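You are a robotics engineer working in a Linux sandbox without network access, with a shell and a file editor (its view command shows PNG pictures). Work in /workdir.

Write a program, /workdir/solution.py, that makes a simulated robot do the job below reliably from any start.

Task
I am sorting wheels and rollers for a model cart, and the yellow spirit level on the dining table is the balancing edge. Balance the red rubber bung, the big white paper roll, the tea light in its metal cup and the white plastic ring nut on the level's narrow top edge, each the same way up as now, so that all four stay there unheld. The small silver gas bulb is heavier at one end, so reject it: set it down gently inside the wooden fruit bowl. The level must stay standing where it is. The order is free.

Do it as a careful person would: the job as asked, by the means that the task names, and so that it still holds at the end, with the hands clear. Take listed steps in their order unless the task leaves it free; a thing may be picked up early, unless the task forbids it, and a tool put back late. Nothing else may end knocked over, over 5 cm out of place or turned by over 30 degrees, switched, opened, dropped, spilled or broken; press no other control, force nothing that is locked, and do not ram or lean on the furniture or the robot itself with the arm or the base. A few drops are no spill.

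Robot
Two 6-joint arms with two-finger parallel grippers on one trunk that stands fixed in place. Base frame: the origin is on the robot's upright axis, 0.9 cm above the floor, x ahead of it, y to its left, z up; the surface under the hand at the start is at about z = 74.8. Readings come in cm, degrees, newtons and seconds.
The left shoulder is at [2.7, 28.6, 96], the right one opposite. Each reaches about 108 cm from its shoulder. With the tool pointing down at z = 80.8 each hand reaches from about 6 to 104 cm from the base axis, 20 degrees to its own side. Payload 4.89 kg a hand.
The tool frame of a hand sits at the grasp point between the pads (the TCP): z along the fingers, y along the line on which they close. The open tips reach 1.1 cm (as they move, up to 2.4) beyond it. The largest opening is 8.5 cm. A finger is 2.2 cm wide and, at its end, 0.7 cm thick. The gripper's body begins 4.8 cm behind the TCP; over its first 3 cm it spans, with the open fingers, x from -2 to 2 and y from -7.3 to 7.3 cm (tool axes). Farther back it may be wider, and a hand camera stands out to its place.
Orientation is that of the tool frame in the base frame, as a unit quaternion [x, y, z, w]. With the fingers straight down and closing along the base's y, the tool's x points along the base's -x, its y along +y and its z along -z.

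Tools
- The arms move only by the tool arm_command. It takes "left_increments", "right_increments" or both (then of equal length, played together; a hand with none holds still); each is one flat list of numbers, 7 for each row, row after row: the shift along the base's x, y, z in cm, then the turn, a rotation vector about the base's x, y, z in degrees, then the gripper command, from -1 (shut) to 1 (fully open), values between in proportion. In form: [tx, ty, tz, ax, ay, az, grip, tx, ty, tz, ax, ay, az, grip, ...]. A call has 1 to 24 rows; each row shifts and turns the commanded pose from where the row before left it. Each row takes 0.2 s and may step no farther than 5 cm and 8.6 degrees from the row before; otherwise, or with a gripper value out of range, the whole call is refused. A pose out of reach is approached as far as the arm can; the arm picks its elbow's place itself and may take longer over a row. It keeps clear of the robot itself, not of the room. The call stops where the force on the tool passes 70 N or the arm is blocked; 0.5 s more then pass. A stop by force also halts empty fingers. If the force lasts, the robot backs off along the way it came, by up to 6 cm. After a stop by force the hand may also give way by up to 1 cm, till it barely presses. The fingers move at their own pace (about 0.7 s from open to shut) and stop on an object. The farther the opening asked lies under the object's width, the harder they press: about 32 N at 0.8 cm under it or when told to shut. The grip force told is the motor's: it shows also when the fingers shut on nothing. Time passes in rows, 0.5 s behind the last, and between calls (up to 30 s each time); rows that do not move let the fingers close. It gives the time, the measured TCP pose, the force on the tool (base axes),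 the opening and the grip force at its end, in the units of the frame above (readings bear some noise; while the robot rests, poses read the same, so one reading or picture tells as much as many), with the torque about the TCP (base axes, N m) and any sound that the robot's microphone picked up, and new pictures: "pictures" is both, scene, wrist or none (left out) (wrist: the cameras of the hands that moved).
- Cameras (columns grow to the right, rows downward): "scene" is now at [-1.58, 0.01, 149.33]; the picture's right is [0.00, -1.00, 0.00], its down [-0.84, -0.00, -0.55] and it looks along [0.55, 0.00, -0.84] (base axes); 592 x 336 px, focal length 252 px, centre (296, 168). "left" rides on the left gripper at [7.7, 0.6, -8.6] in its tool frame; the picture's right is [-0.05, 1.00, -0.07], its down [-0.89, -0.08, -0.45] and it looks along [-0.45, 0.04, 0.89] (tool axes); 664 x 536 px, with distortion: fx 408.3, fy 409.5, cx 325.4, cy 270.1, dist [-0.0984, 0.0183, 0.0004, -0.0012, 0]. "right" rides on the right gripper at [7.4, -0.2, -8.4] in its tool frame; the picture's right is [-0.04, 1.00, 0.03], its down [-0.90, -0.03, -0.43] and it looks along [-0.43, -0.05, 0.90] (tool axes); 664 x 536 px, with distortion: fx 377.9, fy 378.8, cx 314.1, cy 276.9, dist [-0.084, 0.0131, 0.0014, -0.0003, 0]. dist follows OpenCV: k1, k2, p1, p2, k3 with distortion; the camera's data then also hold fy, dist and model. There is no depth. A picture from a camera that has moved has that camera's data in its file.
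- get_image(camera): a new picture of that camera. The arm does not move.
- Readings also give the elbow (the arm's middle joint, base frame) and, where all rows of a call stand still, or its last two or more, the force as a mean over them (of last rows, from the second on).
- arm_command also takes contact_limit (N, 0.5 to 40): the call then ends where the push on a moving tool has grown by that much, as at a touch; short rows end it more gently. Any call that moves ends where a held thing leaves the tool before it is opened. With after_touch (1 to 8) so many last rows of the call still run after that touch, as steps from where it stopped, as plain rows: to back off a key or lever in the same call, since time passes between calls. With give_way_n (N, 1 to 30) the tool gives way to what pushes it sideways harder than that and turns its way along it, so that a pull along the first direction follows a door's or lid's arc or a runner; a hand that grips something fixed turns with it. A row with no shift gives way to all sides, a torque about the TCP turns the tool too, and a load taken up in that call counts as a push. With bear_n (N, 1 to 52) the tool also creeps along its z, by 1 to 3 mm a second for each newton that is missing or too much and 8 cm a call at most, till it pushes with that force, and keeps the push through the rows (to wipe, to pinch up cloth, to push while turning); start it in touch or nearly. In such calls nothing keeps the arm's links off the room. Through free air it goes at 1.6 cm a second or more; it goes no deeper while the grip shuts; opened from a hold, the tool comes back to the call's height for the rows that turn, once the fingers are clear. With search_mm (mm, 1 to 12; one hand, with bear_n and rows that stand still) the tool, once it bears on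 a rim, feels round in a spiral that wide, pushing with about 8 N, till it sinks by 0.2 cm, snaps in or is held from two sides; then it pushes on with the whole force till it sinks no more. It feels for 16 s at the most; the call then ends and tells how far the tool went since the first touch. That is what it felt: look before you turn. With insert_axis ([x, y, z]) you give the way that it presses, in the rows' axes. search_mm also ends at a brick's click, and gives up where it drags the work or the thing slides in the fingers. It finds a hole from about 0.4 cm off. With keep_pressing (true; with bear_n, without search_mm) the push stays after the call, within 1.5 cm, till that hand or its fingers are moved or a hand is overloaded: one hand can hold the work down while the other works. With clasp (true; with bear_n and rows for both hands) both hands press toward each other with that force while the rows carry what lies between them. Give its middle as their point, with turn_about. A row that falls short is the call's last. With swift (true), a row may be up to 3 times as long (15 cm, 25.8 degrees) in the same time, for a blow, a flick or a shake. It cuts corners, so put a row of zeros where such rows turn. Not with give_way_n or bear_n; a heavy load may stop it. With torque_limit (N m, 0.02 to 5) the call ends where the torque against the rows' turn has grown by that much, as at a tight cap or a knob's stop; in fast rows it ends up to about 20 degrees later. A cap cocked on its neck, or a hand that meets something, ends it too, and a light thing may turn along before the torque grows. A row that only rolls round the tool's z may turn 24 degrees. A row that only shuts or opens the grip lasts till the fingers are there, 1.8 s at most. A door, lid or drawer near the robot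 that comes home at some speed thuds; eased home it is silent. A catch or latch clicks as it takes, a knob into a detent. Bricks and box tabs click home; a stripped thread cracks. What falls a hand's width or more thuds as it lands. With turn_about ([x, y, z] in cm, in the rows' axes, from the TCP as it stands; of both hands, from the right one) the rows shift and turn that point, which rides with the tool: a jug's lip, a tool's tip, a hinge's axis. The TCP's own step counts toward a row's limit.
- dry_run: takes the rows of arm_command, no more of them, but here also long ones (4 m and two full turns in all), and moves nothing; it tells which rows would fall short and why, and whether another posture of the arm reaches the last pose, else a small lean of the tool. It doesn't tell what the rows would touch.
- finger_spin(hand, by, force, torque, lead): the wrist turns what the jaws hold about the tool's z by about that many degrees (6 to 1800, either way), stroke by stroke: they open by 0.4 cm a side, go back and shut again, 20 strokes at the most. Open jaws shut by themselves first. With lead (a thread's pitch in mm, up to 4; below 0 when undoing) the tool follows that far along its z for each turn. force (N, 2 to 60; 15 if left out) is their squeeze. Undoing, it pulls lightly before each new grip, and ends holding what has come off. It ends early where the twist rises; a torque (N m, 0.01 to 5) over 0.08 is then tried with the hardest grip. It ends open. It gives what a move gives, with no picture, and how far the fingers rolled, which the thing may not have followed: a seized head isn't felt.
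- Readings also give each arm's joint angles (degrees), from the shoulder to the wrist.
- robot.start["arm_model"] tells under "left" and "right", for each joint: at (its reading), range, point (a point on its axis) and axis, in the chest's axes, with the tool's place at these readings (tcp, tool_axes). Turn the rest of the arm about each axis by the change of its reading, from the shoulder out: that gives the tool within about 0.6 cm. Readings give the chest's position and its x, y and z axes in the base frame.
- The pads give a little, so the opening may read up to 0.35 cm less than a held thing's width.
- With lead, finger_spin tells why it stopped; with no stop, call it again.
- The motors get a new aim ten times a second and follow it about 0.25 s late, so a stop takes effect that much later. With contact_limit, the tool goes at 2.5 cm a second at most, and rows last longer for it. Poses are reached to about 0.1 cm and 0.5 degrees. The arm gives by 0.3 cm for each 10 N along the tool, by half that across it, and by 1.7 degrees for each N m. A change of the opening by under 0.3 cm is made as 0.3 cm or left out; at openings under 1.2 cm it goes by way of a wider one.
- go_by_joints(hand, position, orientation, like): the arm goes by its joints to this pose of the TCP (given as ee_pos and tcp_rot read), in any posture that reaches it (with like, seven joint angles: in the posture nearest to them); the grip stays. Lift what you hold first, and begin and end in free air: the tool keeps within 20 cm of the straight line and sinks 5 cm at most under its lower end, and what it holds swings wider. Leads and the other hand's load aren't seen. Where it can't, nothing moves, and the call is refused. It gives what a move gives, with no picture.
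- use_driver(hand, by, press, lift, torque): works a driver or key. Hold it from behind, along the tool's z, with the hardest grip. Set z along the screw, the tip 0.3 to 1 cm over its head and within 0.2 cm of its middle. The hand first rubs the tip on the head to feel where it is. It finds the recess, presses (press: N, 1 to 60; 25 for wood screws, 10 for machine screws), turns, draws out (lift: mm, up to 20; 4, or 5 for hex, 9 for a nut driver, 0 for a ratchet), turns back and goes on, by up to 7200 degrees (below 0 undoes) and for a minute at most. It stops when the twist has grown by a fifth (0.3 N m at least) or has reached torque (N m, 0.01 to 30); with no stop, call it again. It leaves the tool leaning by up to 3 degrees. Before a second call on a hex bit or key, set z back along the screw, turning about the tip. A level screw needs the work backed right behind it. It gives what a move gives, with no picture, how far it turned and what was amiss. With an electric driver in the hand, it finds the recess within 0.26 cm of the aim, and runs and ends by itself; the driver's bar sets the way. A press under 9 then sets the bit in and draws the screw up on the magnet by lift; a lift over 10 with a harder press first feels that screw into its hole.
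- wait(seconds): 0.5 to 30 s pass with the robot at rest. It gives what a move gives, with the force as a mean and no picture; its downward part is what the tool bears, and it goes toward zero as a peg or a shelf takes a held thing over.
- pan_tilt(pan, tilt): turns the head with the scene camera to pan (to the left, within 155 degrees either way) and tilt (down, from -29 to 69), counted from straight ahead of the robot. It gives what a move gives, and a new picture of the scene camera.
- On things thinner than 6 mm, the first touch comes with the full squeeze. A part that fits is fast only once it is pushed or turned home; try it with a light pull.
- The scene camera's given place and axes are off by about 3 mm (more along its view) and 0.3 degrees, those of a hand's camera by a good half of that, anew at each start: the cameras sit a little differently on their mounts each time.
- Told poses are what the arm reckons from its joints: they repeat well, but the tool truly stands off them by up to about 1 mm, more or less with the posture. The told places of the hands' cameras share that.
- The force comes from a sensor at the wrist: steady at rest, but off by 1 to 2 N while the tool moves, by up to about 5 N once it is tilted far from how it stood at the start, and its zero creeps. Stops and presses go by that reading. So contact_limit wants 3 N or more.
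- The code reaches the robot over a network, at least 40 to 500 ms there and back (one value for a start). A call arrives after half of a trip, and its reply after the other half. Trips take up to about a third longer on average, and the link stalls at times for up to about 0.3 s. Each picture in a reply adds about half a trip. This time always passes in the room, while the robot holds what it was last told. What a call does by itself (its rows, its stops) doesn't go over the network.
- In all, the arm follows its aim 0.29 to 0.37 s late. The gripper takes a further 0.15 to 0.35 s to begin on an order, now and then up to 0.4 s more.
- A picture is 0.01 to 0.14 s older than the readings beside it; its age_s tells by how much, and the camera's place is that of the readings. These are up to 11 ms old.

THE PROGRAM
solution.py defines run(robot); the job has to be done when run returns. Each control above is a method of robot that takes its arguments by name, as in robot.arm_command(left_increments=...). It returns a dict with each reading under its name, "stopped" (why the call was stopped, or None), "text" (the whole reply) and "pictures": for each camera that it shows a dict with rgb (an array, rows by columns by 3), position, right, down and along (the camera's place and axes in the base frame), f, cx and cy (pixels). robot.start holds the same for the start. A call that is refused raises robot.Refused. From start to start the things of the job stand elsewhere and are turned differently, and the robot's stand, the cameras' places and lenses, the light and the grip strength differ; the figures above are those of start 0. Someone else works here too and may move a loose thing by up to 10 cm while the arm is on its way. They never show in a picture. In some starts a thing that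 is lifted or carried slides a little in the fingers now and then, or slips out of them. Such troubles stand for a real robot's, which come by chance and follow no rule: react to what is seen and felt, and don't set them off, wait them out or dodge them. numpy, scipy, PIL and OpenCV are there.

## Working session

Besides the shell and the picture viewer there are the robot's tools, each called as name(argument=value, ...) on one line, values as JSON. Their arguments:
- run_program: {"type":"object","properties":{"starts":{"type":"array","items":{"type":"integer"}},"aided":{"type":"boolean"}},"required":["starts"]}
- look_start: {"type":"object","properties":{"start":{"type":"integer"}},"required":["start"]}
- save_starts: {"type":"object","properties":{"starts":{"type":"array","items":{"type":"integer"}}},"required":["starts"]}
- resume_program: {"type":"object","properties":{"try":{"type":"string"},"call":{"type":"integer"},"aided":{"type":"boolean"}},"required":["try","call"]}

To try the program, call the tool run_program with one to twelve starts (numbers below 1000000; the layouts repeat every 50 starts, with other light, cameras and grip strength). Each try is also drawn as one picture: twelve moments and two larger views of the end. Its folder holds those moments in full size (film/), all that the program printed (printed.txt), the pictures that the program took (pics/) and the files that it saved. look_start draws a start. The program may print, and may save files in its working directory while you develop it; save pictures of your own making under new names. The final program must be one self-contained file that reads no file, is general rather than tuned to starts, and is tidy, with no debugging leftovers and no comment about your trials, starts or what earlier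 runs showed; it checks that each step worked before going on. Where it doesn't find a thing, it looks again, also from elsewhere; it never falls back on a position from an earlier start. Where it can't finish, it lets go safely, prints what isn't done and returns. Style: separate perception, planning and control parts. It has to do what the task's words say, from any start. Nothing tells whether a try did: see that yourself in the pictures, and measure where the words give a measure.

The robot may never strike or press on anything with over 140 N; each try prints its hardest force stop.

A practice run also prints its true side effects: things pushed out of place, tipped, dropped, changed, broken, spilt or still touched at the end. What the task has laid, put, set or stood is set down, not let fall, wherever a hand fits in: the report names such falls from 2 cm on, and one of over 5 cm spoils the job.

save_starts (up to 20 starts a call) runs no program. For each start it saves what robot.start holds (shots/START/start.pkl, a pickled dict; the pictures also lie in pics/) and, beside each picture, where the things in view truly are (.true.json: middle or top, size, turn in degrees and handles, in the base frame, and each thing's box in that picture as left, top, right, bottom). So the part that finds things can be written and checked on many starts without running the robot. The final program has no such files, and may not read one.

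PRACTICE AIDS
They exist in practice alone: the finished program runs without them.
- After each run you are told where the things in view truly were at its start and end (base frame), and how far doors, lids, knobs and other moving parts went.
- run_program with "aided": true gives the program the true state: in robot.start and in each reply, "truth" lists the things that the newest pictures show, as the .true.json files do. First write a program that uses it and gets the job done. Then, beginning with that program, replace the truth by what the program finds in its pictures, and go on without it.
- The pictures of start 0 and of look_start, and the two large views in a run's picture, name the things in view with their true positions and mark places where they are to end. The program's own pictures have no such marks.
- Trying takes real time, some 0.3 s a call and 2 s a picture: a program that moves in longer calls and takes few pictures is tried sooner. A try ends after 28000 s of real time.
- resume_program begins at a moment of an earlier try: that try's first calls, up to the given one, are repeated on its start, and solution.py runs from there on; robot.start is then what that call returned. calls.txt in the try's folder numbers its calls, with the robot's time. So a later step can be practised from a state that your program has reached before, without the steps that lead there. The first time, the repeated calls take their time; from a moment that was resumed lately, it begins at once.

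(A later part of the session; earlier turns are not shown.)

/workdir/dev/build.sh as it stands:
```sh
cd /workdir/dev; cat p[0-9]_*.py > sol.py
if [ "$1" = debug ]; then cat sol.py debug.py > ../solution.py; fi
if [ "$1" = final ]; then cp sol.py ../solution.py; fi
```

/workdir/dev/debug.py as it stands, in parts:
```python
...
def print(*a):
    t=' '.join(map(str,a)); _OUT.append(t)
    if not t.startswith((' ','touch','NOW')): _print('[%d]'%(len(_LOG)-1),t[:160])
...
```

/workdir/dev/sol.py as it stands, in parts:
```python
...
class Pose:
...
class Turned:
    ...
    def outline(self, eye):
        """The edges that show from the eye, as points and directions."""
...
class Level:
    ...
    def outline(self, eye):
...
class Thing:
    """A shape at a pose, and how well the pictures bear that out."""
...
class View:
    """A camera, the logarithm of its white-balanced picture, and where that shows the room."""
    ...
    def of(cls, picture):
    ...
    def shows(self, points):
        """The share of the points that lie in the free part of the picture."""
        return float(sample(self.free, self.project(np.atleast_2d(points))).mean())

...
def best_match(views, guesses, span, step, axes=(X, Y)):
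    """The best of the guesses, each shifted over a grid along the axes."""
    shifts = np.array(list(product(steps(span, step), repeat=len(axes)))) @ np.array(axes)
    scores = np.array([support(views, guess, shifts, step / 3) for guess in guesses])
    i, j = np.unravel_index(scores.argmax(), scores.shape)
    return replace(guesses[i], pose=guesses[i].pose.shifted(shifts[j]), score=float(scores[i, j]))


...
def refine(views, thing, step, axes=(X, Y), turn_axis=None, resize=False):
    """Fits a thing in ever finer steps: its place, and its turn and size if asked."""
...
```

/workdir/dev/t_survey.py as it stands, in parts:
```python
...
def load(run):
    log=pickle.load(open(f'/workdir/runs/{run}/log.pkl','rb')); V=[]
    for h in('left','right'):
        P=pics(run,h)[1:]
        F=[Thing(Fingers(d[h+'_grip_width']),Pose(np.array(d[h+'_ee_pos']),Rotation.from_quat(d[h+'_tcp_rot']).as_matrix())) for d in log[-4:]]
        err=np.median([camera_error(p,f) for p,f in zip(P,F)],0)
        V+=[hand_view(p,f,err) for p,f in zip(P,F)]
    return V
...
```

View /tmp/a.png

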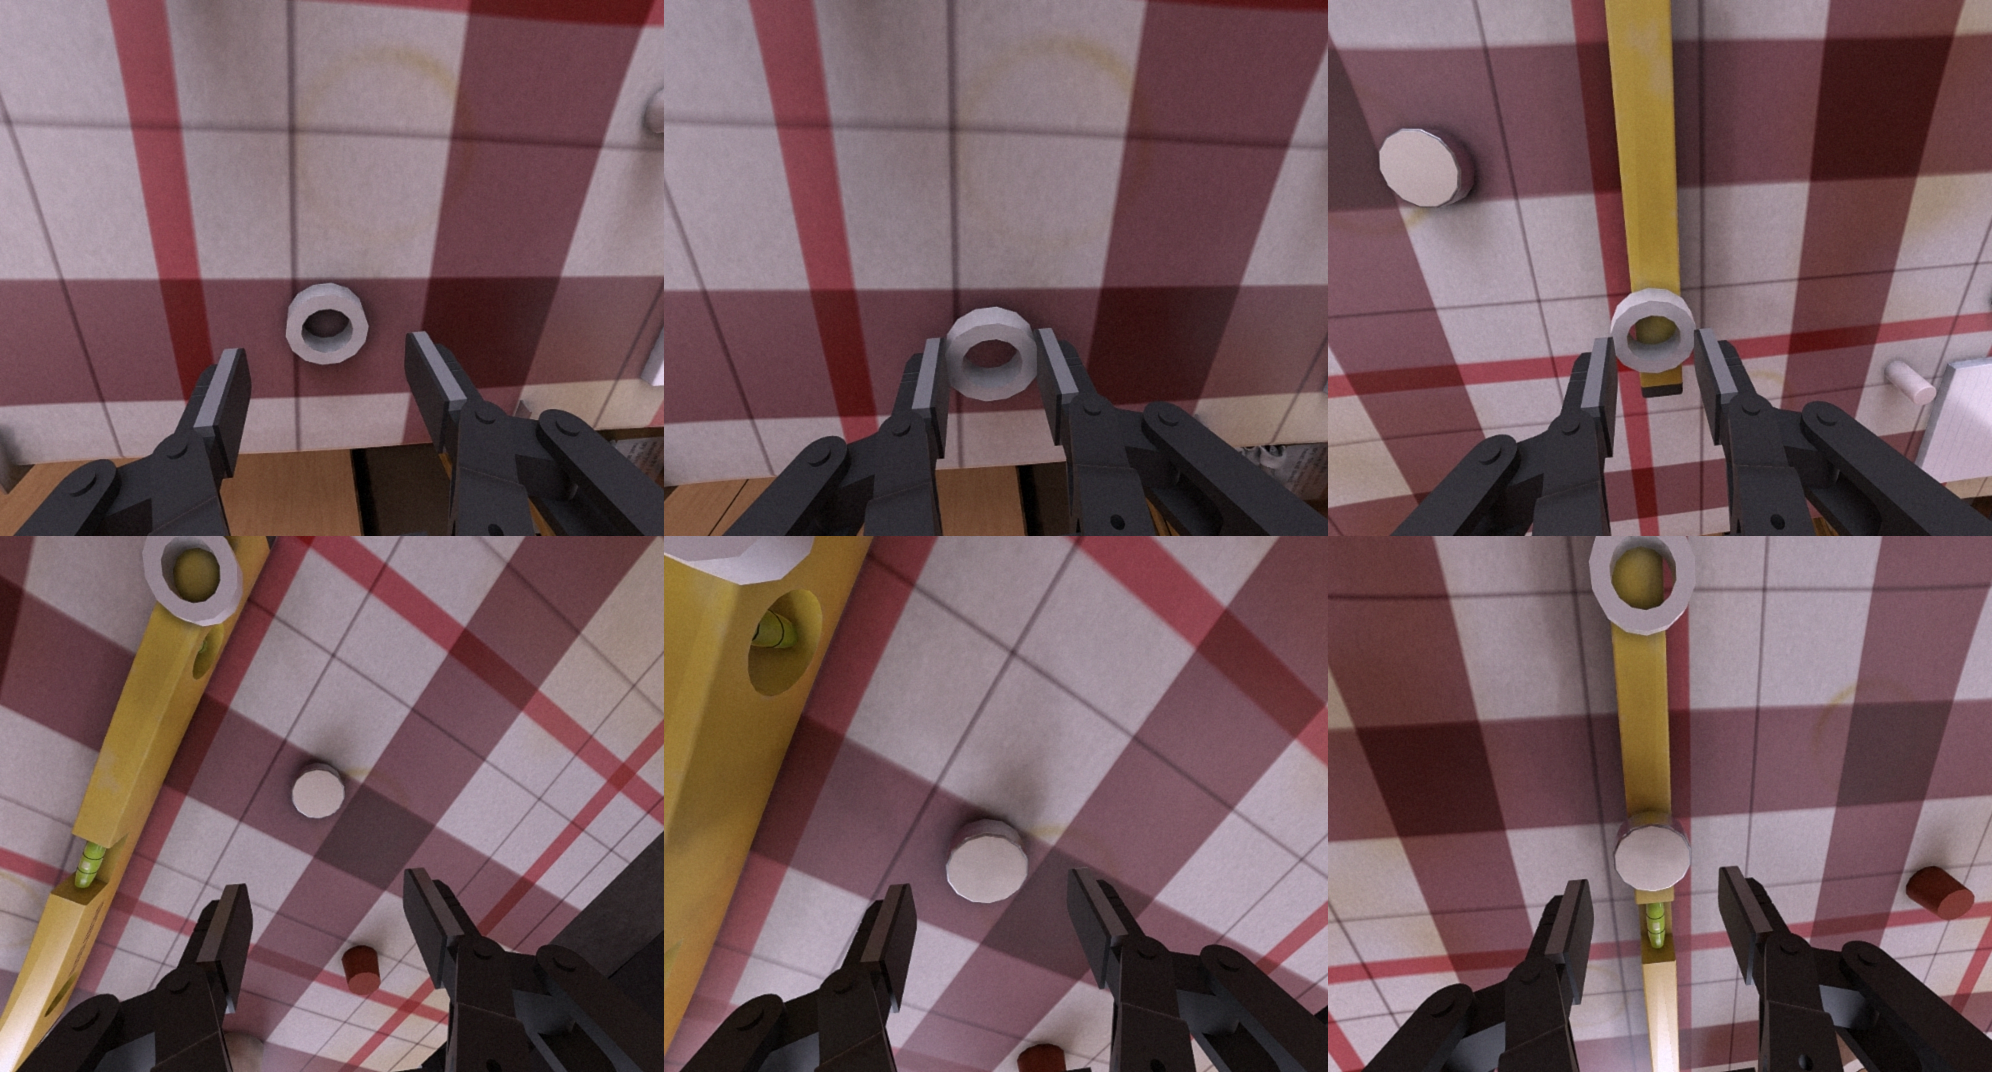

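```bash
cd /workdir/runs/020_start42; python3 - <<'E'
import json
from PIL import Image
names=['234_right','246_right','252_right','255_right','264_right','271_right','273_right','275_right','285_right','287_right','291_right','049_left','052_left','100_left','106_left']
W,H=398,322
im=Image.new('RGB',(W*5,H*3))
for i,n in enumerate(names):
    im.paste(Image.open(f'pics/{n}.png').resize((W,H)),((i%5)*W,(i//5)*H))
    print(n,[round(x,2) for x in json.load(open(f'pics/{n}.json'))['position']])
im.save('/tmp/a.png')
E
```

```text
234_right [50.76, -24.74, 98.04]
246_right [51.04, -24.84, 88.22]
252_right [73.96, -23.18, 97.04]
255_right [57.01, -7.14, 98.42]
264_right [57.17, -7.45, 88.55]
271_right [74.84, -11.4, 99.1]
273_right [72.1, -46.83, 103.3]
275_right [72.67, -47.12, 94.56]
285_right [72.56, -47.17, 93.45]
287_right [72.17, -46.99, 94.05]
291_right [72.18, -46.94, 95.57]
049_left [38.79, 8.34, 89.97]
052_left [42.03, 12.91, 95.67]
100_left [63.22, 23.17, 101.7]
106_left [63.37, 23.32, 101.56]
```

View /tmp/a.png

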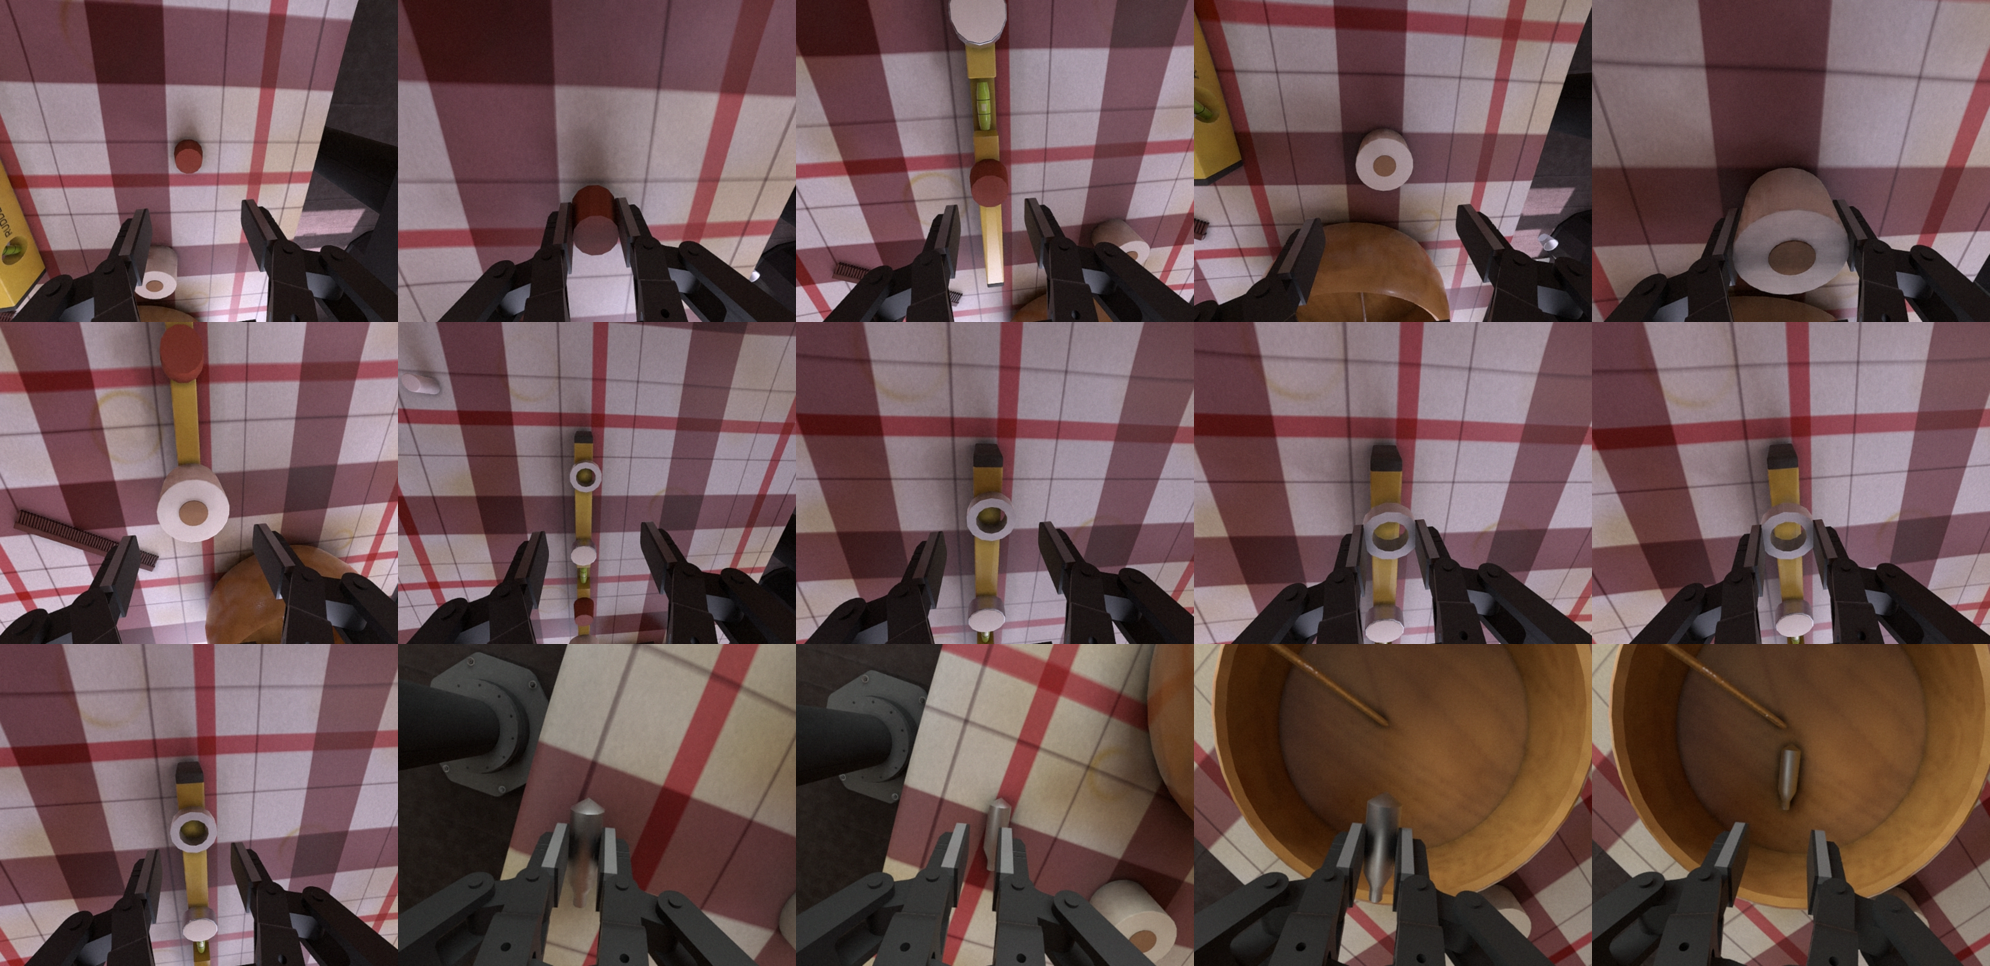

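```bash
cd /workdir/runs; python3 - <<'E'
import numpy as np, json, glob
from PIL import Image
D={38:((61.6,-20.1,94),[(62.2,-26.8,82.6,77.4),(60.2,-2.5,83.5,78.3),(61.1,-14.3,82.0,76.8),(63.1,-38.5,81.8,76.6)],(57.5,33.4,78.1),(61.3,33.7,77.2)),
39:((70.8,-9.4,-92),[(71.3,8.8,83.3,78.1),(70.6,-15.8,84.1,78.9),(71.0,-3.0,82.6,77.4),(70.2,-27.3,82.5,77.3)],(53.6,43.7,78.8),(55.3,47.2,77.9)),
40:((74.9,-9.7,-92),[(75.6,8.1,82.1,76.9),(75.2,-3.6,83.0,77.8),(74.8,-16.1,81.5,76.3),(74.4,-27.9,81.3,76.1)],(71.8,42.8,77.6),(75.6,42.7,76.7)),
41:((76.2,-15.3,-96),[(76.9,-9.6,82.4,77.2),(75.6,-21.6,83.3,78.1),(78.1,2.8,81.8,76.6),(74.5,-33.5,81.6,76.4)],(63.8,37.7,77.9),(64.7,39.7,77.0)),
42:((74.3,-21.4,-94),[(74.7,-15.2,82.6,77.4),(75.6,-3.3,83.5,78.3),(73.8,-27.6,82.0,76.8),(72.9,-39.2,81.8,76.6)],(59.9,21.2,78.1),(63.4,23.0,77.2)),
43:((70.6,-15.3,-92),[(71.3,2.6,82.7,77.5),(70.9,-8.8,83.5,78.3),(69.9,-33.4,82.0,76.8),(70.4,-21.6,81.9,76.7)],(65.5,38.2,78.1),(68.9,38.0,77.3)),
44:((70.1,-10.9,-90),[(70.0,7.5,81.5,76.3),(70.2,-4.8,82.3,77.1),(70.1,-17.3,80.8,75.6),(70.3,-29.0,80.7,75.5)],(63.1,42.3,76.9),(66.6,42.3,76.1)),
45:((63.0,-26.5,-100),[(66.2,-8.1,82.3,77.1),(62.0,-32.3,83.2,78.0),(60.0,-44.2,81.7,76.5),(64.2,-20.1,81.5,76.3)],(58.0,32.7,77.8),(58.2,36.5,76.9)),
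46:((65.2,-9.0,93),[(66.1,-26.6,81.4,76.2),(64.1,9.1,82.2,77.0),(65.6,-15.4,80.7,75.5),(64.9,-2.5,80.6,75.4)],(56.9,40.0,76.9),(60.6,39.7,76.0)),
47:((67.7,-17.6,88),[(68.2,0.3,83.2,78.0),(67.5,-24.0,84.0,78.8),(67.9,-11.5,82.5,77.3),(67.3,-35.7,82.4,77.2)],(57.6,45.5,78.6),(59.4,41.8,77.8)),
48:((72.4,-11.5,-91),[(72.8,6.3,81.4,76.2),(72.5,-5.0,82.2,77.0),(72.2,-17.6,80.7,75.5),(72.0,-29.6,80.6,75.4)],(70.0,36.1,76.9),(73.5,37.7,76.0)),
49:((71.5,-13.9,-90),[(71.4,4.3,82.1,76.9),(71.4,-7.2,82.9,77.7),(71.6,-20.1,81.4,76.2),(71.6,-31.9,81.3,76.1)],(56.8,37.5,77.6),(56.6,41.6,76.7))}
for s,(L,W,b,B) in D.items():
    a=np.radians(L[2]); n=np.array([-np.sin(a),np.cos(a)])
    print(s,'off-centre',[round(float((np.array(w[:2])-L[:2])@n),2) for w in W],'rise',[round(w[2]-w[3],1) for w in W],'bulb r %.1f dz %.1f'%(np.hypot(b[0]-B[0],b[1]-B[1]),b[2]-B[2]))
W,H=498,402
im=Image.new('RGB',(W*4,H*3))
for i,s in enumerate(D):
    f=sorted(glob.glob(f'020_start{s}/pics/*_right.png'))[-3]
    im.paste(Image.open(f).resize((W,H)),((i%4)*W,(i//4)*H))
im.save('/tmp/a.png')
E
cmp /workdir/solution.py /workdir/runs/020_start49/solution.py && echo same; grep -n -i "open(\|pickle\|truth\|debug\|import os" /workdir/solution.py
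```

```text
38 off-centre [-0.13, 0.17, 0.09, -0.21] rise [5.2, 5.2, 5.2, 5.2] bulb r 3.8 dz 0.9
39 off-centre [-0.14, 0.02, -0.02, 0.03] rise [5.2, 5.2, 5.2, 5.2] bulb r 3.9 dz 0.9
40 off-centre [0.08, 0.09, 0.12, 0.14] rise [5.2, 5.2, 5.2, 5.2] bulb r 3.8 dz 0.9
41 off-centre [0.1, 0.06, -0.0, 0.21] rise [5.2, 5.2, 5.2, 5.2] bulb r 2.2 dz 0.9
42 off-centre [-0.03, 0.03, -0.07, -0.15] rise [5.2, 5.2, 5.2, 5.2] bulb r 3.9 dz 0.9
43 off-centre [0.07, 0.07, -0.07, 0.02] rise [5.2, 5.2, 5.2, 5.2] bulb r 3.4 dz 0.8
44 off-centre [-0.1, 0.1, -0.0, 0.2] rise [5.2, 5.2, 5.2, 5.2] bulb r 3.5 dz 0.8
45 off-centre [-0.04, 0.02, 0.12, 0.07] rise [5.2, 5.2, 5.2, 5.2] bulb r 3.8 dz 0.9
46 off-centre [0.02, 0.15, -0.06, -0.04] rise [5.2, 5.2, 5.2, 5.2] bulb r 3.7 dz 0.9
47 off-centre [0.13, -0.02, 0.01, -0.23] rise [5.2, 5.2, 5.2, 5.2] bulb r 4.1 dz 0.8
48 off-centre [0.09, -0.01, -0.09, -0.08] rise [5.2, 5.2, 5.2, 5.2] bulb r 3.8 dz 0.9
49 off-centre [-0.1, -0.1, 0.1, 0.1] rise [5.2, 5.2, 5.2, 5.2] bulb r 4.1 dz 0.9
same
```

View /tmp/a.png

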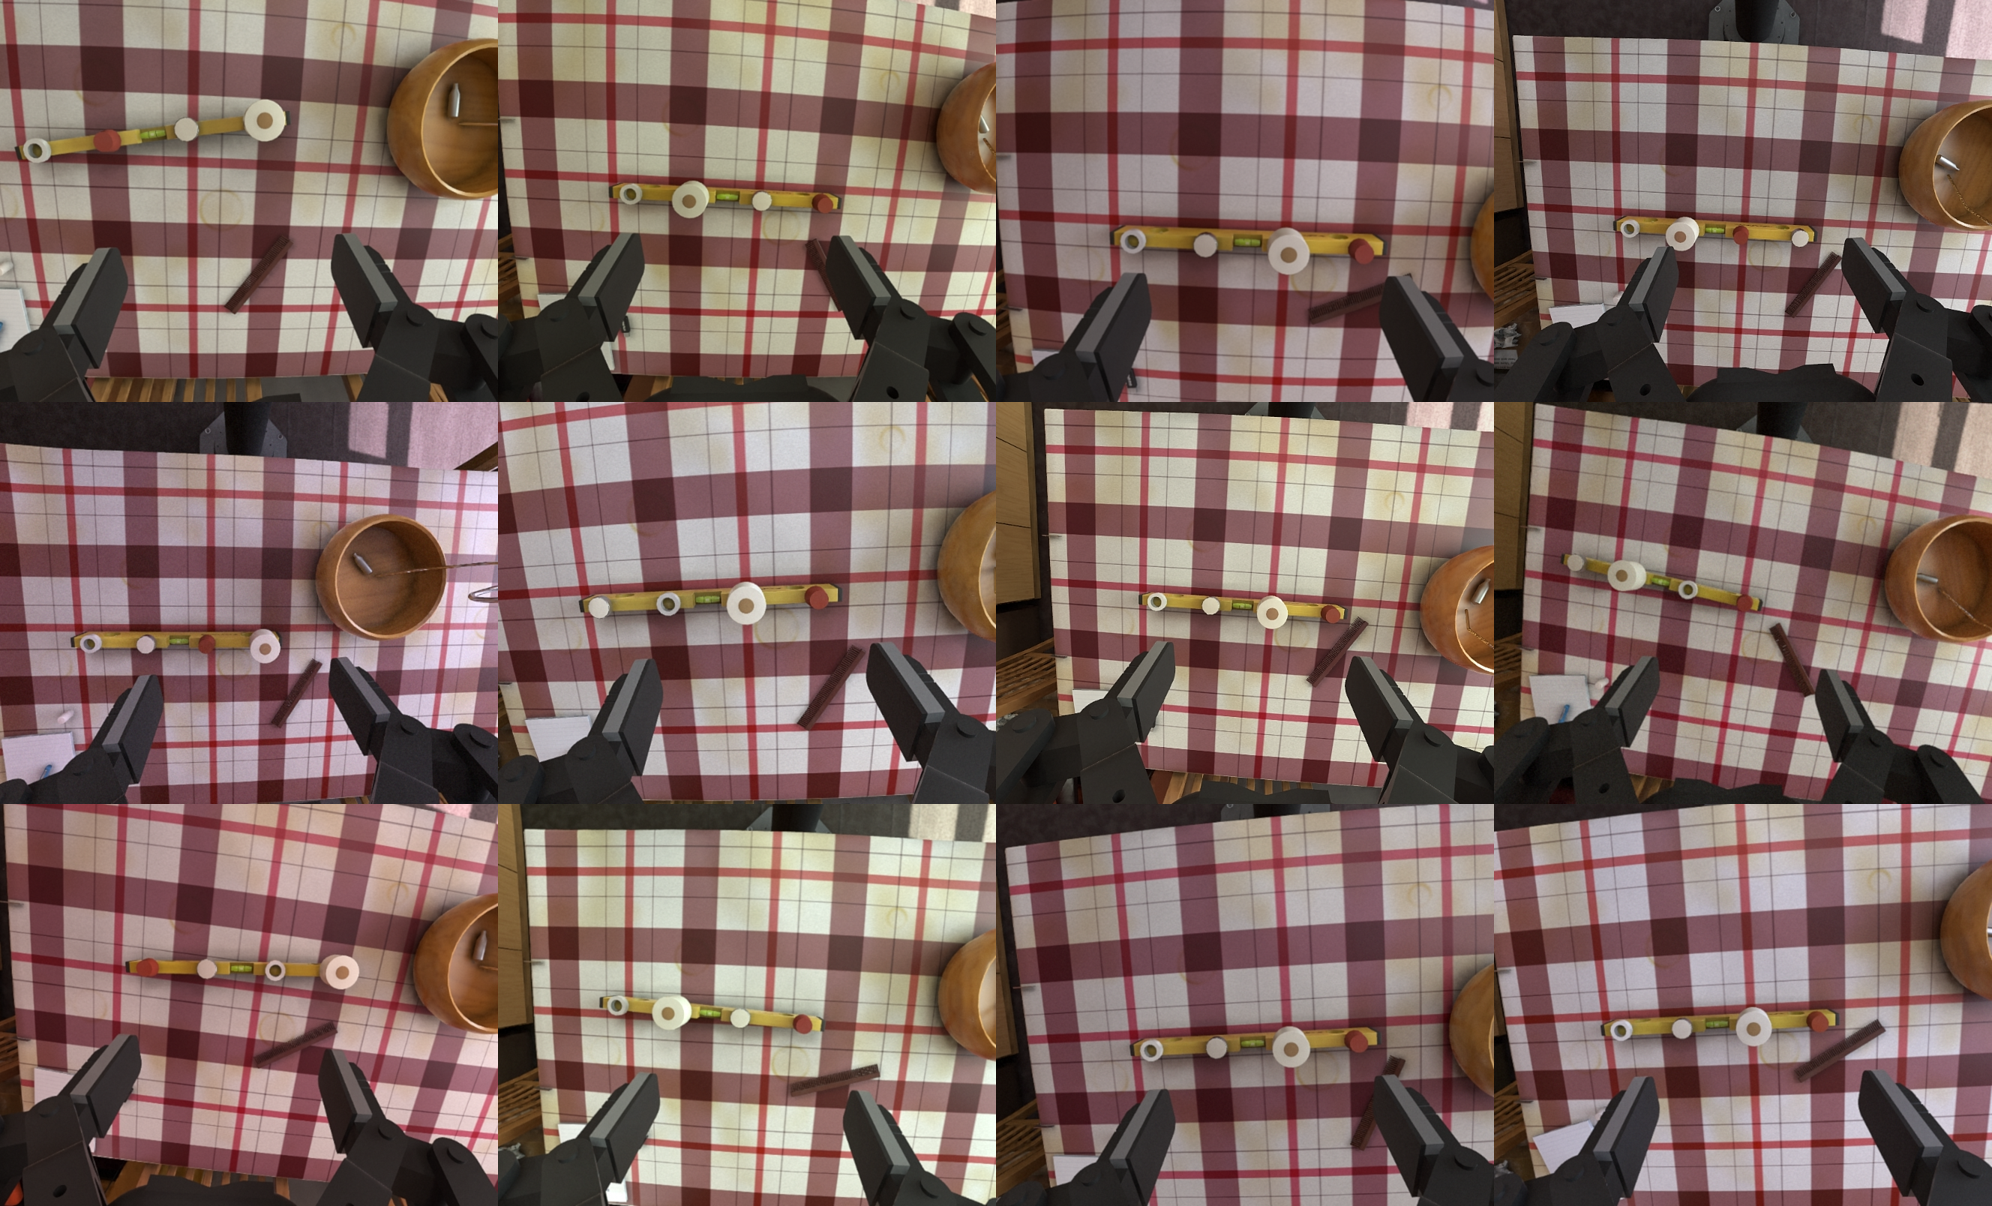

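```bash
cd /workdir/runs; for s in 40 44 47; do echo $s; ls 020_start$s/pics/*.png | xargs -n1 basename | sed 's/.png//' | tr '\n' ' '; echo; done; cd /workdir/dev; python3 - <<'E'
import json, glob, numpy as np, cv2
from PIL import Image
import sol
def load(f):
    d=json.load(open(f.replace('.png','.json'))); d['rgb']=np.array(Image.open(f).convert('RGB')); return d
bowl=sol.Thing(sol.BOWL,sol.Pose(np.array([66.5,42.2,76.1-1.2]),np.eye(3)))
for f in sorted(glob.glob('../runs/020_start44/pics/*_left.png')):
    p=load(f); v=sol.View.of(p)
    if v.shows(bowl.outline(v.eye)[0])>0.6:
        b=sol.refine([v],sol.best_match([v],[bowl],0.8,0.1),0.1)
        print(f[-12:],np.round(p['position'],1),np.round(b.position,2),round(b.score,2))
for s in (40,42):
    for f in sorted(glob.glob(f'../runs/020_start{s}/pics/0[345]*_left.png')):
        print(s,f[-12:],np.round(load(f)['position'],1))
E
```

```text
40
000_left 000_right 000_scene 008_right 010_right 013_right 015_right 019_left 021_left 024_left 027_left 031_left 033_left 037_left 040_left 049_left 051_left 058_right 061_right 063_right 066_right 070_left 072_left 075_left 077_left 081_left 083_left 087_left 089_left 097_left 100_left 106_left 110_right 113_right 119_right 121_right 124_right 126_right 129_left 131_left 134_left 136_left 140_left 142_left 147_right 149_right 158_right 160_right 165_right 167_right 169_right 197_right 200_right 204_right 208_left 210_left 220_left 222_left 226_left 228_left 231_left 238_left 240_left 245_left 248_right 250_right 253_right 255_right 258_left 260_left 262_left 264_left 268_left 270_left 
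44
000_left 000_right 000_scene 008_right 010_right 013_right 015_right 019_left 021_left 024_left 027_left 031_left 033_left 039_right 041_right 044_right 046_right 050_left 052_left 055_left 058_left 062_left 064_left 067_left 070_left 078_left 082_left 089_left 093_right 095_right 107_right 109_right 114_right 118_left 120_left 153_left 156_left 160_left 164_right 166_right 176_right 179_right 183_right 187_left 189_left 197_left 199_left 203_left 207_right 209_right 211_right 213_right 216_left 218_left 221_left 223_left 226_left 228_left 
47
000_left 000_right 000_scene 008_right 010_right 013_right 015_right 019_left 021_left 024_left 027_left 031_left 033_left 036_left 039_left 048_left 054_left 061_left 065_right 068_right 074_right 076_right 079_right 081_right 085_left 087_left 090_left 092_left 096_left 098_left 103_right 106_right 116_right 118_right 123_right 125_right 128_right 161_right 164_right 169_right 172_left 175_left 184_left 187_left 191_left 195_right 197_right 205_right 207_right 211_right 215_right 217_right 219_right 221_right 224_left 226_left 229_left 231_left 234_left 236_left 
000_left.png [ 57.7  28.9 106.5] [66.5  42.15 74.9 ] 0.8
019_left.png [ 40.   45.2 130. ] [66.3  42.12 74.9 ] 0.89
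021_left.png [ 61.   45.3 129.9] [66.45 42.15 74.9 ] 0.89
024_left.png [ 61.1  15.4 130. ] [66.48 42.   74.9 ] 0.93
027_left.png [ 40.   15.2 130. ] [66.35 41.95 74.9 ] 0.62
031_left.png [ 60.7  35.3 131.7] [66.48 42.12 74.9 ] 0.86
033_left.png [ 60.7  49.3 131.6] [66.48 42.1  74.9 ] 0.89
050_left.png [ 41.9  35.2 128.6] [66.38 42.08 74.9 ] 0.9
052_left.png [ 62.9  35.3 128.6] [66.47 42.12 74.9 ] 0.86
055_left.png [ 62.9   5.2 128.5] [66.53 42.05 74.9 ] 0.87
058_left.png [ 41.9   5.2 128.6] [66.4 41.9 74.9] 0.87
062_left.png [ 60.7  35.4 131.7] [66.5  42.15 74.9 ] 0.86
064_left.png [ 60.7  49.2 131.6] [66.45 42.12 74.9 ] 0.89
089_left.png [ 66.8  40.7 100.4] [66.65 42.25 74.9 ] 0.71
216_left.png [ 40.2  45.3 130. ] [66.48 42.2  74.9 ] 0.89
218_left.png [ 61.   45.3 130. ] [66.6  42.22 74.9 ] 0.9
221_left.png [ 61.   15.2 130. ] [66.62 42.1  74.9 ] 0.93
223_left.png [ 40.   15.3 129.9] [66.55 42.05 74.9 ] 0.61
226_left.png [ 60.8  35.6 131.6] [66.6 42.2 74.9] 0.86
228_left.png [ 60.8  49.3 131.6] [66.57 42.2  74.9 ] 0.89
40 031_left.png [ 65.3  35.1 131.6]
40 033_left.png [ 65.2  49.  131.9]
40 037_left.png [35.9 25.9 99.1]
40 040_left.png [35.5 25.8 90.9]
40 049_left.png [35.2 25.8 89.2]
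40 051_left.png [42.3 22.7 89.3]
42 032_left.png [ 57.2  16.5 132. ]
42 034_left.png [ 57.3  30.5 131.9]
42 037_left.png [38.5  8.4 99.8]
42 040_left.png [39.3  8.  91.5]
42 049_left.png [38.8  8.3 90. ]
42 052_left.png [42.  12.9 95.7]
```

```bash
cd /workdir/runs/020_start44; ls film; sed -n '58,85p' calls.txt; python3 - <<'E'
import json
from PIL import Image
names=['062_left','064_left','067_left','078_left','082_left','089_left']
W,H=664,536
im=Image.new('RGB',(W*3,H*2))
for i,n in enumerate(names):
    im.paste(Image.open(f'pics/{n}.png'),((i%3)*W,(i//3)*H))
    d=json.load(open(f'pics/{n}.json'))
    print(n,[[round(x,2) for x in d[k]] for k in ('position','right','along')])
im.save('/tmp/a.png')
E
```

```text
00_0s.png
01_19s.png
02_43s.png
03_67s.png
04_92s.png
05_124s.png
06_166s.png
07_198s.png
08_249s.png
09_295s.png
10_370s.png
11_418s.png
58 125.9 s arm_command
59 127.4 s arm_command
60 128.9 s arm_command
61 129.9 s arm_command
62 135.6 s arm_command
63 139.7 s arm_command
64 140.6 s arm_command
65 146.2 s arm_command
66 149.8 s arm_command
67 151.9 s arm_command
68 155.7 s arm_command
69 156.6 s arm_command
70 162.6 s arm_command
71 166.5 s arm_command
72 167.4 s arm_command
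73 172.7 s arm_command
74 173.6 s arm_command
75 175.7 s arm_command
76 177.8 s arm_command
77 179.7 s arm_command
78 181.2 s arm_command
79 182.8 s arm_command
80 184.3 s arm_command
81 186.2 s arm_command
82 187.7 s arm_command
83 189.2 s arm_command
84 190.1 s arm_command
85 192.8 s arm_command
062_left [[60.74, 35.41, 131.72], [-0.06, 0.97, 0.22], [0.36, 0.23, -0.91]]
064_left [[60.74, 49.22, 131.65], [0.03, 0.99, -0.15], [0.36, -0.15, -0.92]]
067_left [[61.42, 21.97, 98.2], [0.83, 0.55, 0.04], [0.21, -0.25, -0.95]]
078_left [[59.58, 22.04, 88.34], [0.75, 0.66, 0.04], [0.25, -0.22, -0.94]]
082_left [[66.5, 40.43, 100.27], [-0.33, -0.94, 0.04], [-0.32, 0.07, -0.95]]
089_left [[66.78, 40.67, 100.44], [-0.33, -0.94, 0.04], [-0.32, 0.07, -0.94]]
```

View /tmp/a.png

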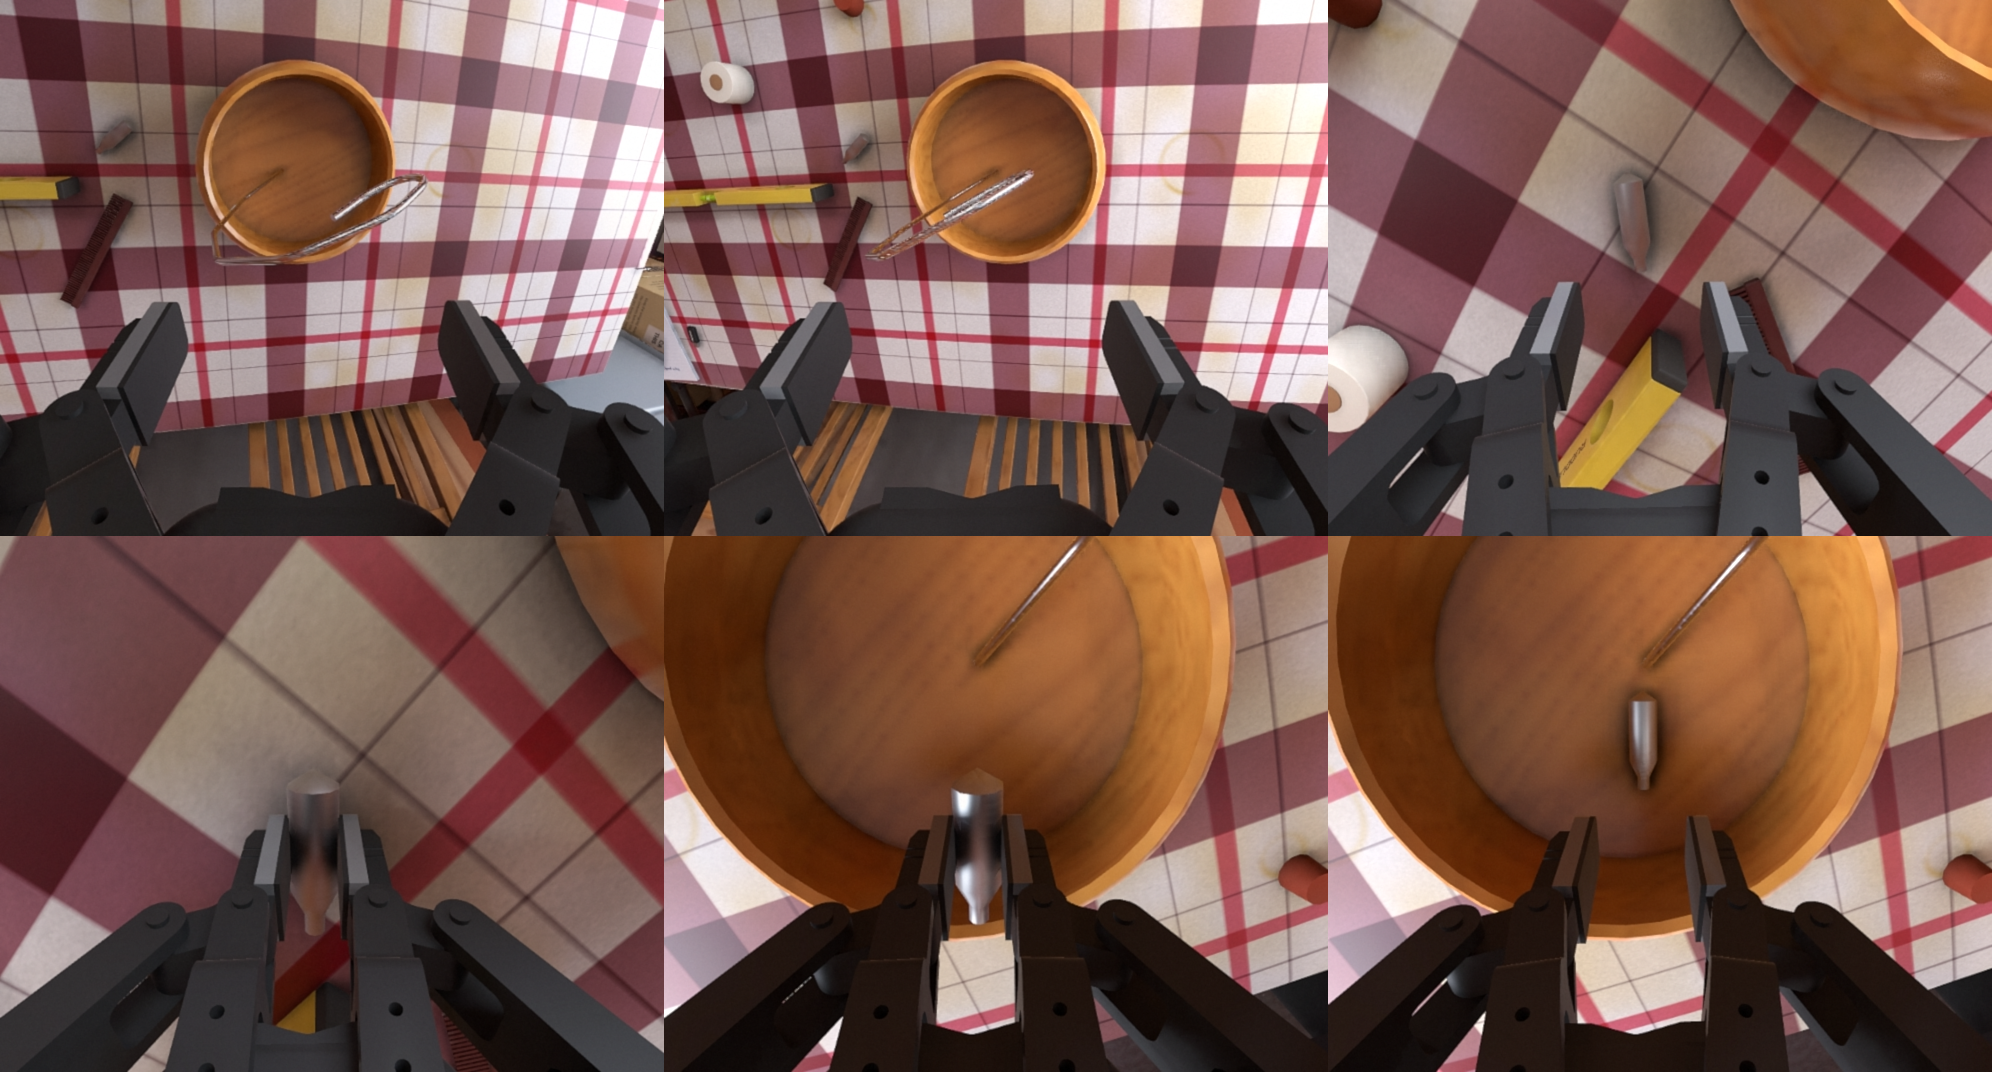

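View /workdir/runs/020_start44/film.png

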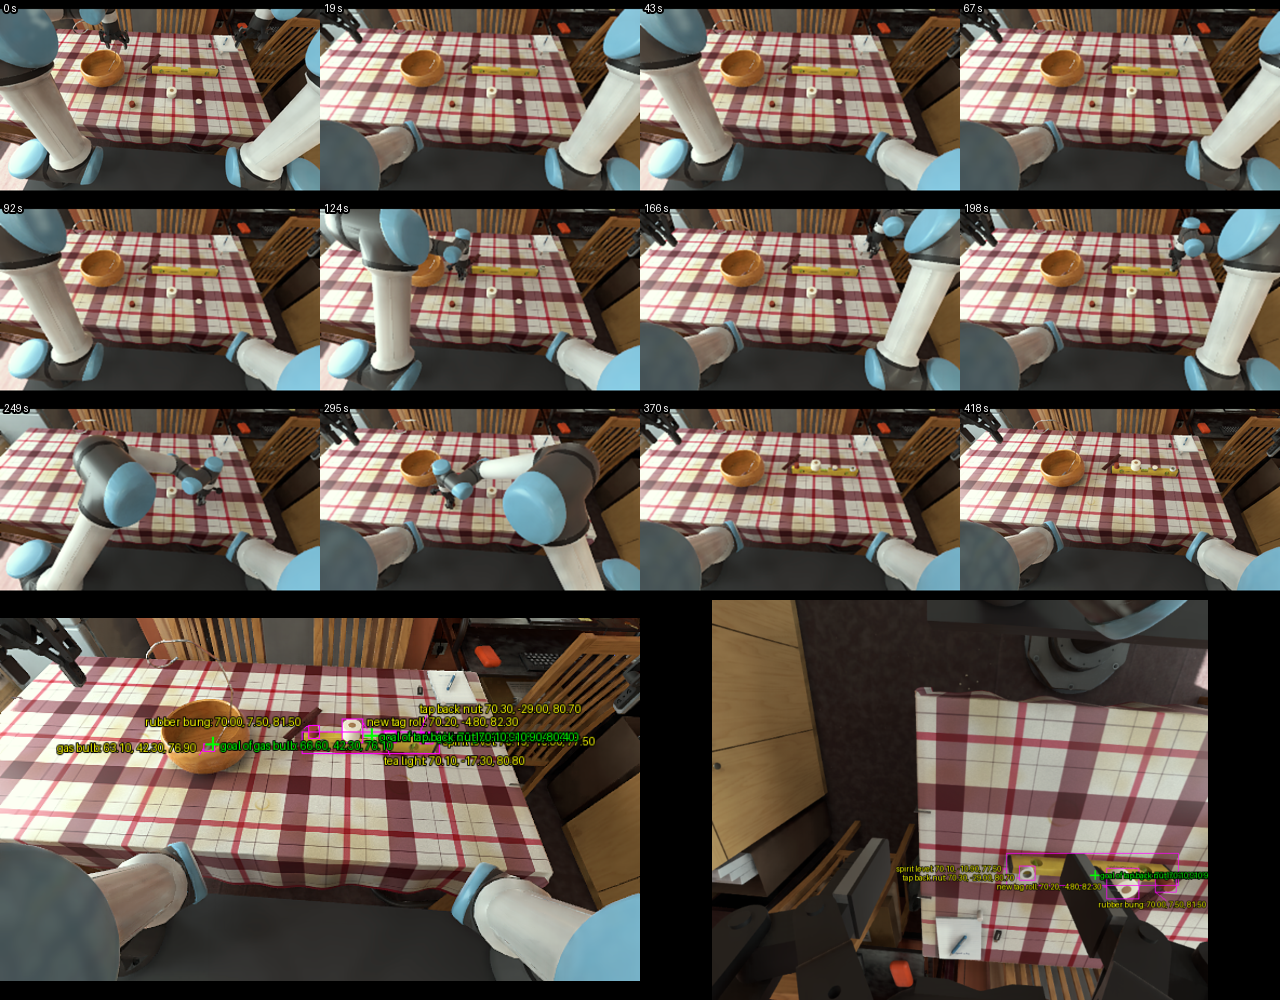

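```bash
cd /workdir/dev; mkdir -p old/v5 && cp p[0-9]_*.py sol.py old/v5/; cat debug.py; cat showlog.py; sh build.sh debug
```

```text
# ---------------------------------------------------------------- debug wrapper
import pickle as _pickle, time as _time, traceback as _tb
_NAMES={BUNG:'rubber bung',ROLL:'new tag roll',TEA_LIGHT:'tea light',NUT:'tap back nut',BULB:'gas bulb',LEVEL:'spirit level',BOWL:'fruit bowl',HOOK:'fruit bowl'}
_T={}; _LOG=[]; _OUT=[]; _print=print
def print(*a):
    t=' '.join(map(str,a)); _OUT.append(t)
    if not t.startswith((' ','touch','NOW')): _print('[%d]'%(len(_LOG)-1),t[:160])
class _Proxy:
    def __init__(s,r):
        s._r=r; s.start=r.start; s.Refused=r.Refused; s._keep('start',{},r.start)
    def _keep(s,name,kw,rep):
        d={k:v for k,v in rep.items() if k!='pictures'}
        d['pictures']={c:{k:v for k,v in p.items() if k!='rgb'} for c,p in (rep.get('pictures') or {}).items()}
        d['call']=name; d['kw']=kw; d['stack']=[f.name for f in _tb.extract_stack()[-8:-2]]; _LOG.append(d)
        for t in rep.get('truth') or []:
            if 'centre' in t: _T[t['name']]=t
    def __getattr__(s,name):
        f=getattr(s._r,name)
        def call(**kw):
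            rep=f(**kw); s._keep(name,kw,rep); return rep
        return call
def _err(t):
    if t is None: return 'None'
    T=_T.get(_NAMES[t.shape])
    if not T: return '%s at %s sc%.2f'%(t.shape.name,t.position.round(2),t.score)
    c=np.array(T['centre'],float)
    if t.shape in(LEVEL,BOWL,HOOK): c[2]=T['foot_top_z'][0]
    a=''
    if t.shape is BULB: a='a%.0f'%((heading(t.axis)-T['yaw']+270)%360-180)
    if t.shape is HOOK: a='a%.0f'%((heading(t.pose.rotation[:,0])-T['yaw']+180)%360-180)
    if t.shape is LEVEL: a='a%.1f'%((heading(t.pose.rotation[:,0])-T['yaw']+90)%180-90)
    return '%s e%s %s sc%.2f tilt %.0f/%s'%(t.shape.name,(t.position-c).round(2),a,t.score,np.degrees(np.arccos(np.clip(t.axis[2],-1,1))),T['tilt'])
def _pack(x):
    if isinstance(x,Thing) and hasattr(x.shape,'name'): return ('thing',x.shape.name,x.position,x.pose.rotation,x.scale,x.score)
    if isinstance(x,Pose): return ('pose',x.position,x.rotation)
    if isinstance(x,(int,float,str)): return x
def _wrap(name,show):
    f=globals().get(name)
    if f is None: return
    def g(*a,**k):
        t0=_time.time(); r=f(*a,**k)
        _LOG[-1].setdefault('perc',[]).append((name,[_pack(x) for x in a],_pack(r)))
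        print('  [%d] %s: %s (%.1fs)'%(len(_LOG)-1,name,show(r,*a),_time.time()-t0)); return r
    globals()[name]=g
for _n in('find_level','find_bowl','find_hook','track','track_level','track_bowl','track_base','search_near'): _wrap(_n,lambda r,*a:_err(r))
_wrap('find_small_things',lambda r,*a:'\n      '+'\n      '.join(_err(t) for t in r[0].values())+'\n      clutter '+' '.join('%.0f,%.0f'%tuple(c[:2]) for c in r[1]))
_wrap('find_table',lambda r,*a:'%.2f vs %s'%(r.height,_T.get('spirit level',{}).get('foot_top_z')))
_wrap('track_load',lambda r,v,f,load:'None' if r is None else 'moved %s '%(r.position-load.position).round(2)+_err(r.carried_by(f.pose))+' w%.2f'%f.shape.opening)
_wrap('plan_transfer',lambda r,sc,t,*a:t.shape.name+' NO PLAN' if r is None else '%s %s lean %.0f at %s'%(t.shape.name,r.arm.name,np.degrees(np.arcsin(r.rotation[2,0])),r.place.point.round(1)))
_wrap('plan_path',lambda r,sp,a,b,st:'%s n%d z %s'%('load' if sp.loaded else 'free',len(r),' '.join('%.0f'%(p.position[2]-sp.floor) for p in r[::2]) if sp.loaded else ''))
_lower=Job.lower
def _lower2(self,hand,place,goal):
    try: _lower(self,hand,place,goal)
    finally: print('  touch',(hand.pose.position-goal.position).round(2),hand.reading('force'),hand.squeeze)
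Job.lower=_lower2
_grip=Hand.grip
def _grip2(self,shape):
    try: _grip(self,shape)
    finally: print('  grip asked %.2f'%self.opening,self.width,self.squeeze)
Hand.grip=_grip2
_init=Job.__init__
def _init2(self,robot):
    _init(self,robot)
    if robot.start['time_s']>5:
        self.ways_up.update(dict.fromkeys(WHEELS,1)); self.astray.add(BUNG); self.set_gently|={BULB,NUT,TEA_LIGHT}
Job.__init__=_init2
_run=run
def run(robot):
    try: _run(_Proxy(robot))
    except Exception as e: _OUT.append(_tb.format_exc()); _print('CRASH',repr(e),[(f.name,f.lineno) for f in _tb.extract_tb(e.__traceback__)[-3:]])
    finally:
        _pickle.dump(_LOG,open('log.pkl','wb')); open('out.txt','w').write('\n'.join(_OUT)+'\n')
import pickle,sys,numpy as np
L=pickle.load(open(f'/workdir/runs/{sys.argv[1]}/log.pkl','rb')); a,b=int(sys.argv[2]),int(sys.argv[3]); name=sys.argv[4] if len(sys.argv)>4 else None
for i,d in enumerate(L):
    if a<=i<=b:
        h='left' if 'left_increments' in d['kw'] else 'right'; r=np.array(d['kw'].get(h+'_increments',[0]*7)).reshape(-1,7)
        T=[(t['centre'],t['yaw'],t['tilt']) for t in d.get('truth') or [] if name and name in t['name'] and 'centre' in t]
        if 'time_s' in d: print(i,'%.1f'%d['time_s'],h[0],'/'.join(x for x in d['stack'][-3:-1]),len(r),'g%.2f'%((r[-1,6]+1)*4.25),d[h+'_ee_pos'],'w',d[h+'_grip_width'],d[h+'_gripper_force'],'F',d[h+'_force'],T or '',(d['stopped'] or '')[:110])
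```

run_program(starts=[44], aided=true)

```text
start 44: the program ran to its end; ended at 350 s after 166 calls; force stops 0; side effects: none; picture: runs/021_start44/film.png
truly, at the start (base frame, cm): rubber bung middle [42.6, 19.7, 76.3], turned 156.0 degrees; spirit level middle [70.1, -10.9, 77.5], turned -90.0 degrees; new tag roll middle [51.9, -2.9, 77.1], turned -71.0 degrees; tea light middle [47.3, -19.3, 75.6], turned -53.0 degrees; tap back nut middle [77.7, -38.5, 75.5], turned -89.0 degrees; gas bulb middle [63.3, 17.3, 75.8], turned 40.0 degrees; fruit bowl top [66.5, 42.2, 76.1], turned -63.0 degrees; fruit bowl middle [66.5, 42.2, 93.2], turned -63.0 degrees; comb middle [80.3, 12.2, 75.2], turned -32.0 degrees; lip balm middle [92.3, -39.2, 76.4], turned -86.0 degrees
truly, at the end (base frame, cm): rubber bung middle [70.0, 6.9, 81.5], turned 156.0 degrees; spirit level middle [70.1, -10.9, 77.5], turned -90.0 degrees; new tag roll middle [70.0, -4.8, 82.3], turned -70.0 degrees; tea light middle [70.2, -17.3, 80.8], turned -53.0 degrees; tap back nut middle [70.4, -29.0, 80.7], turned -89.0 degrees; gas bulb middle [62.4, 42.1, 76.9], turned 90.0 degrees; fruit bowl top [66.5, 42.2, 76.1], turned -63.0 degrees
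[166] Done: the four wheels stand on the level and the bulb lies in the bowl.
```

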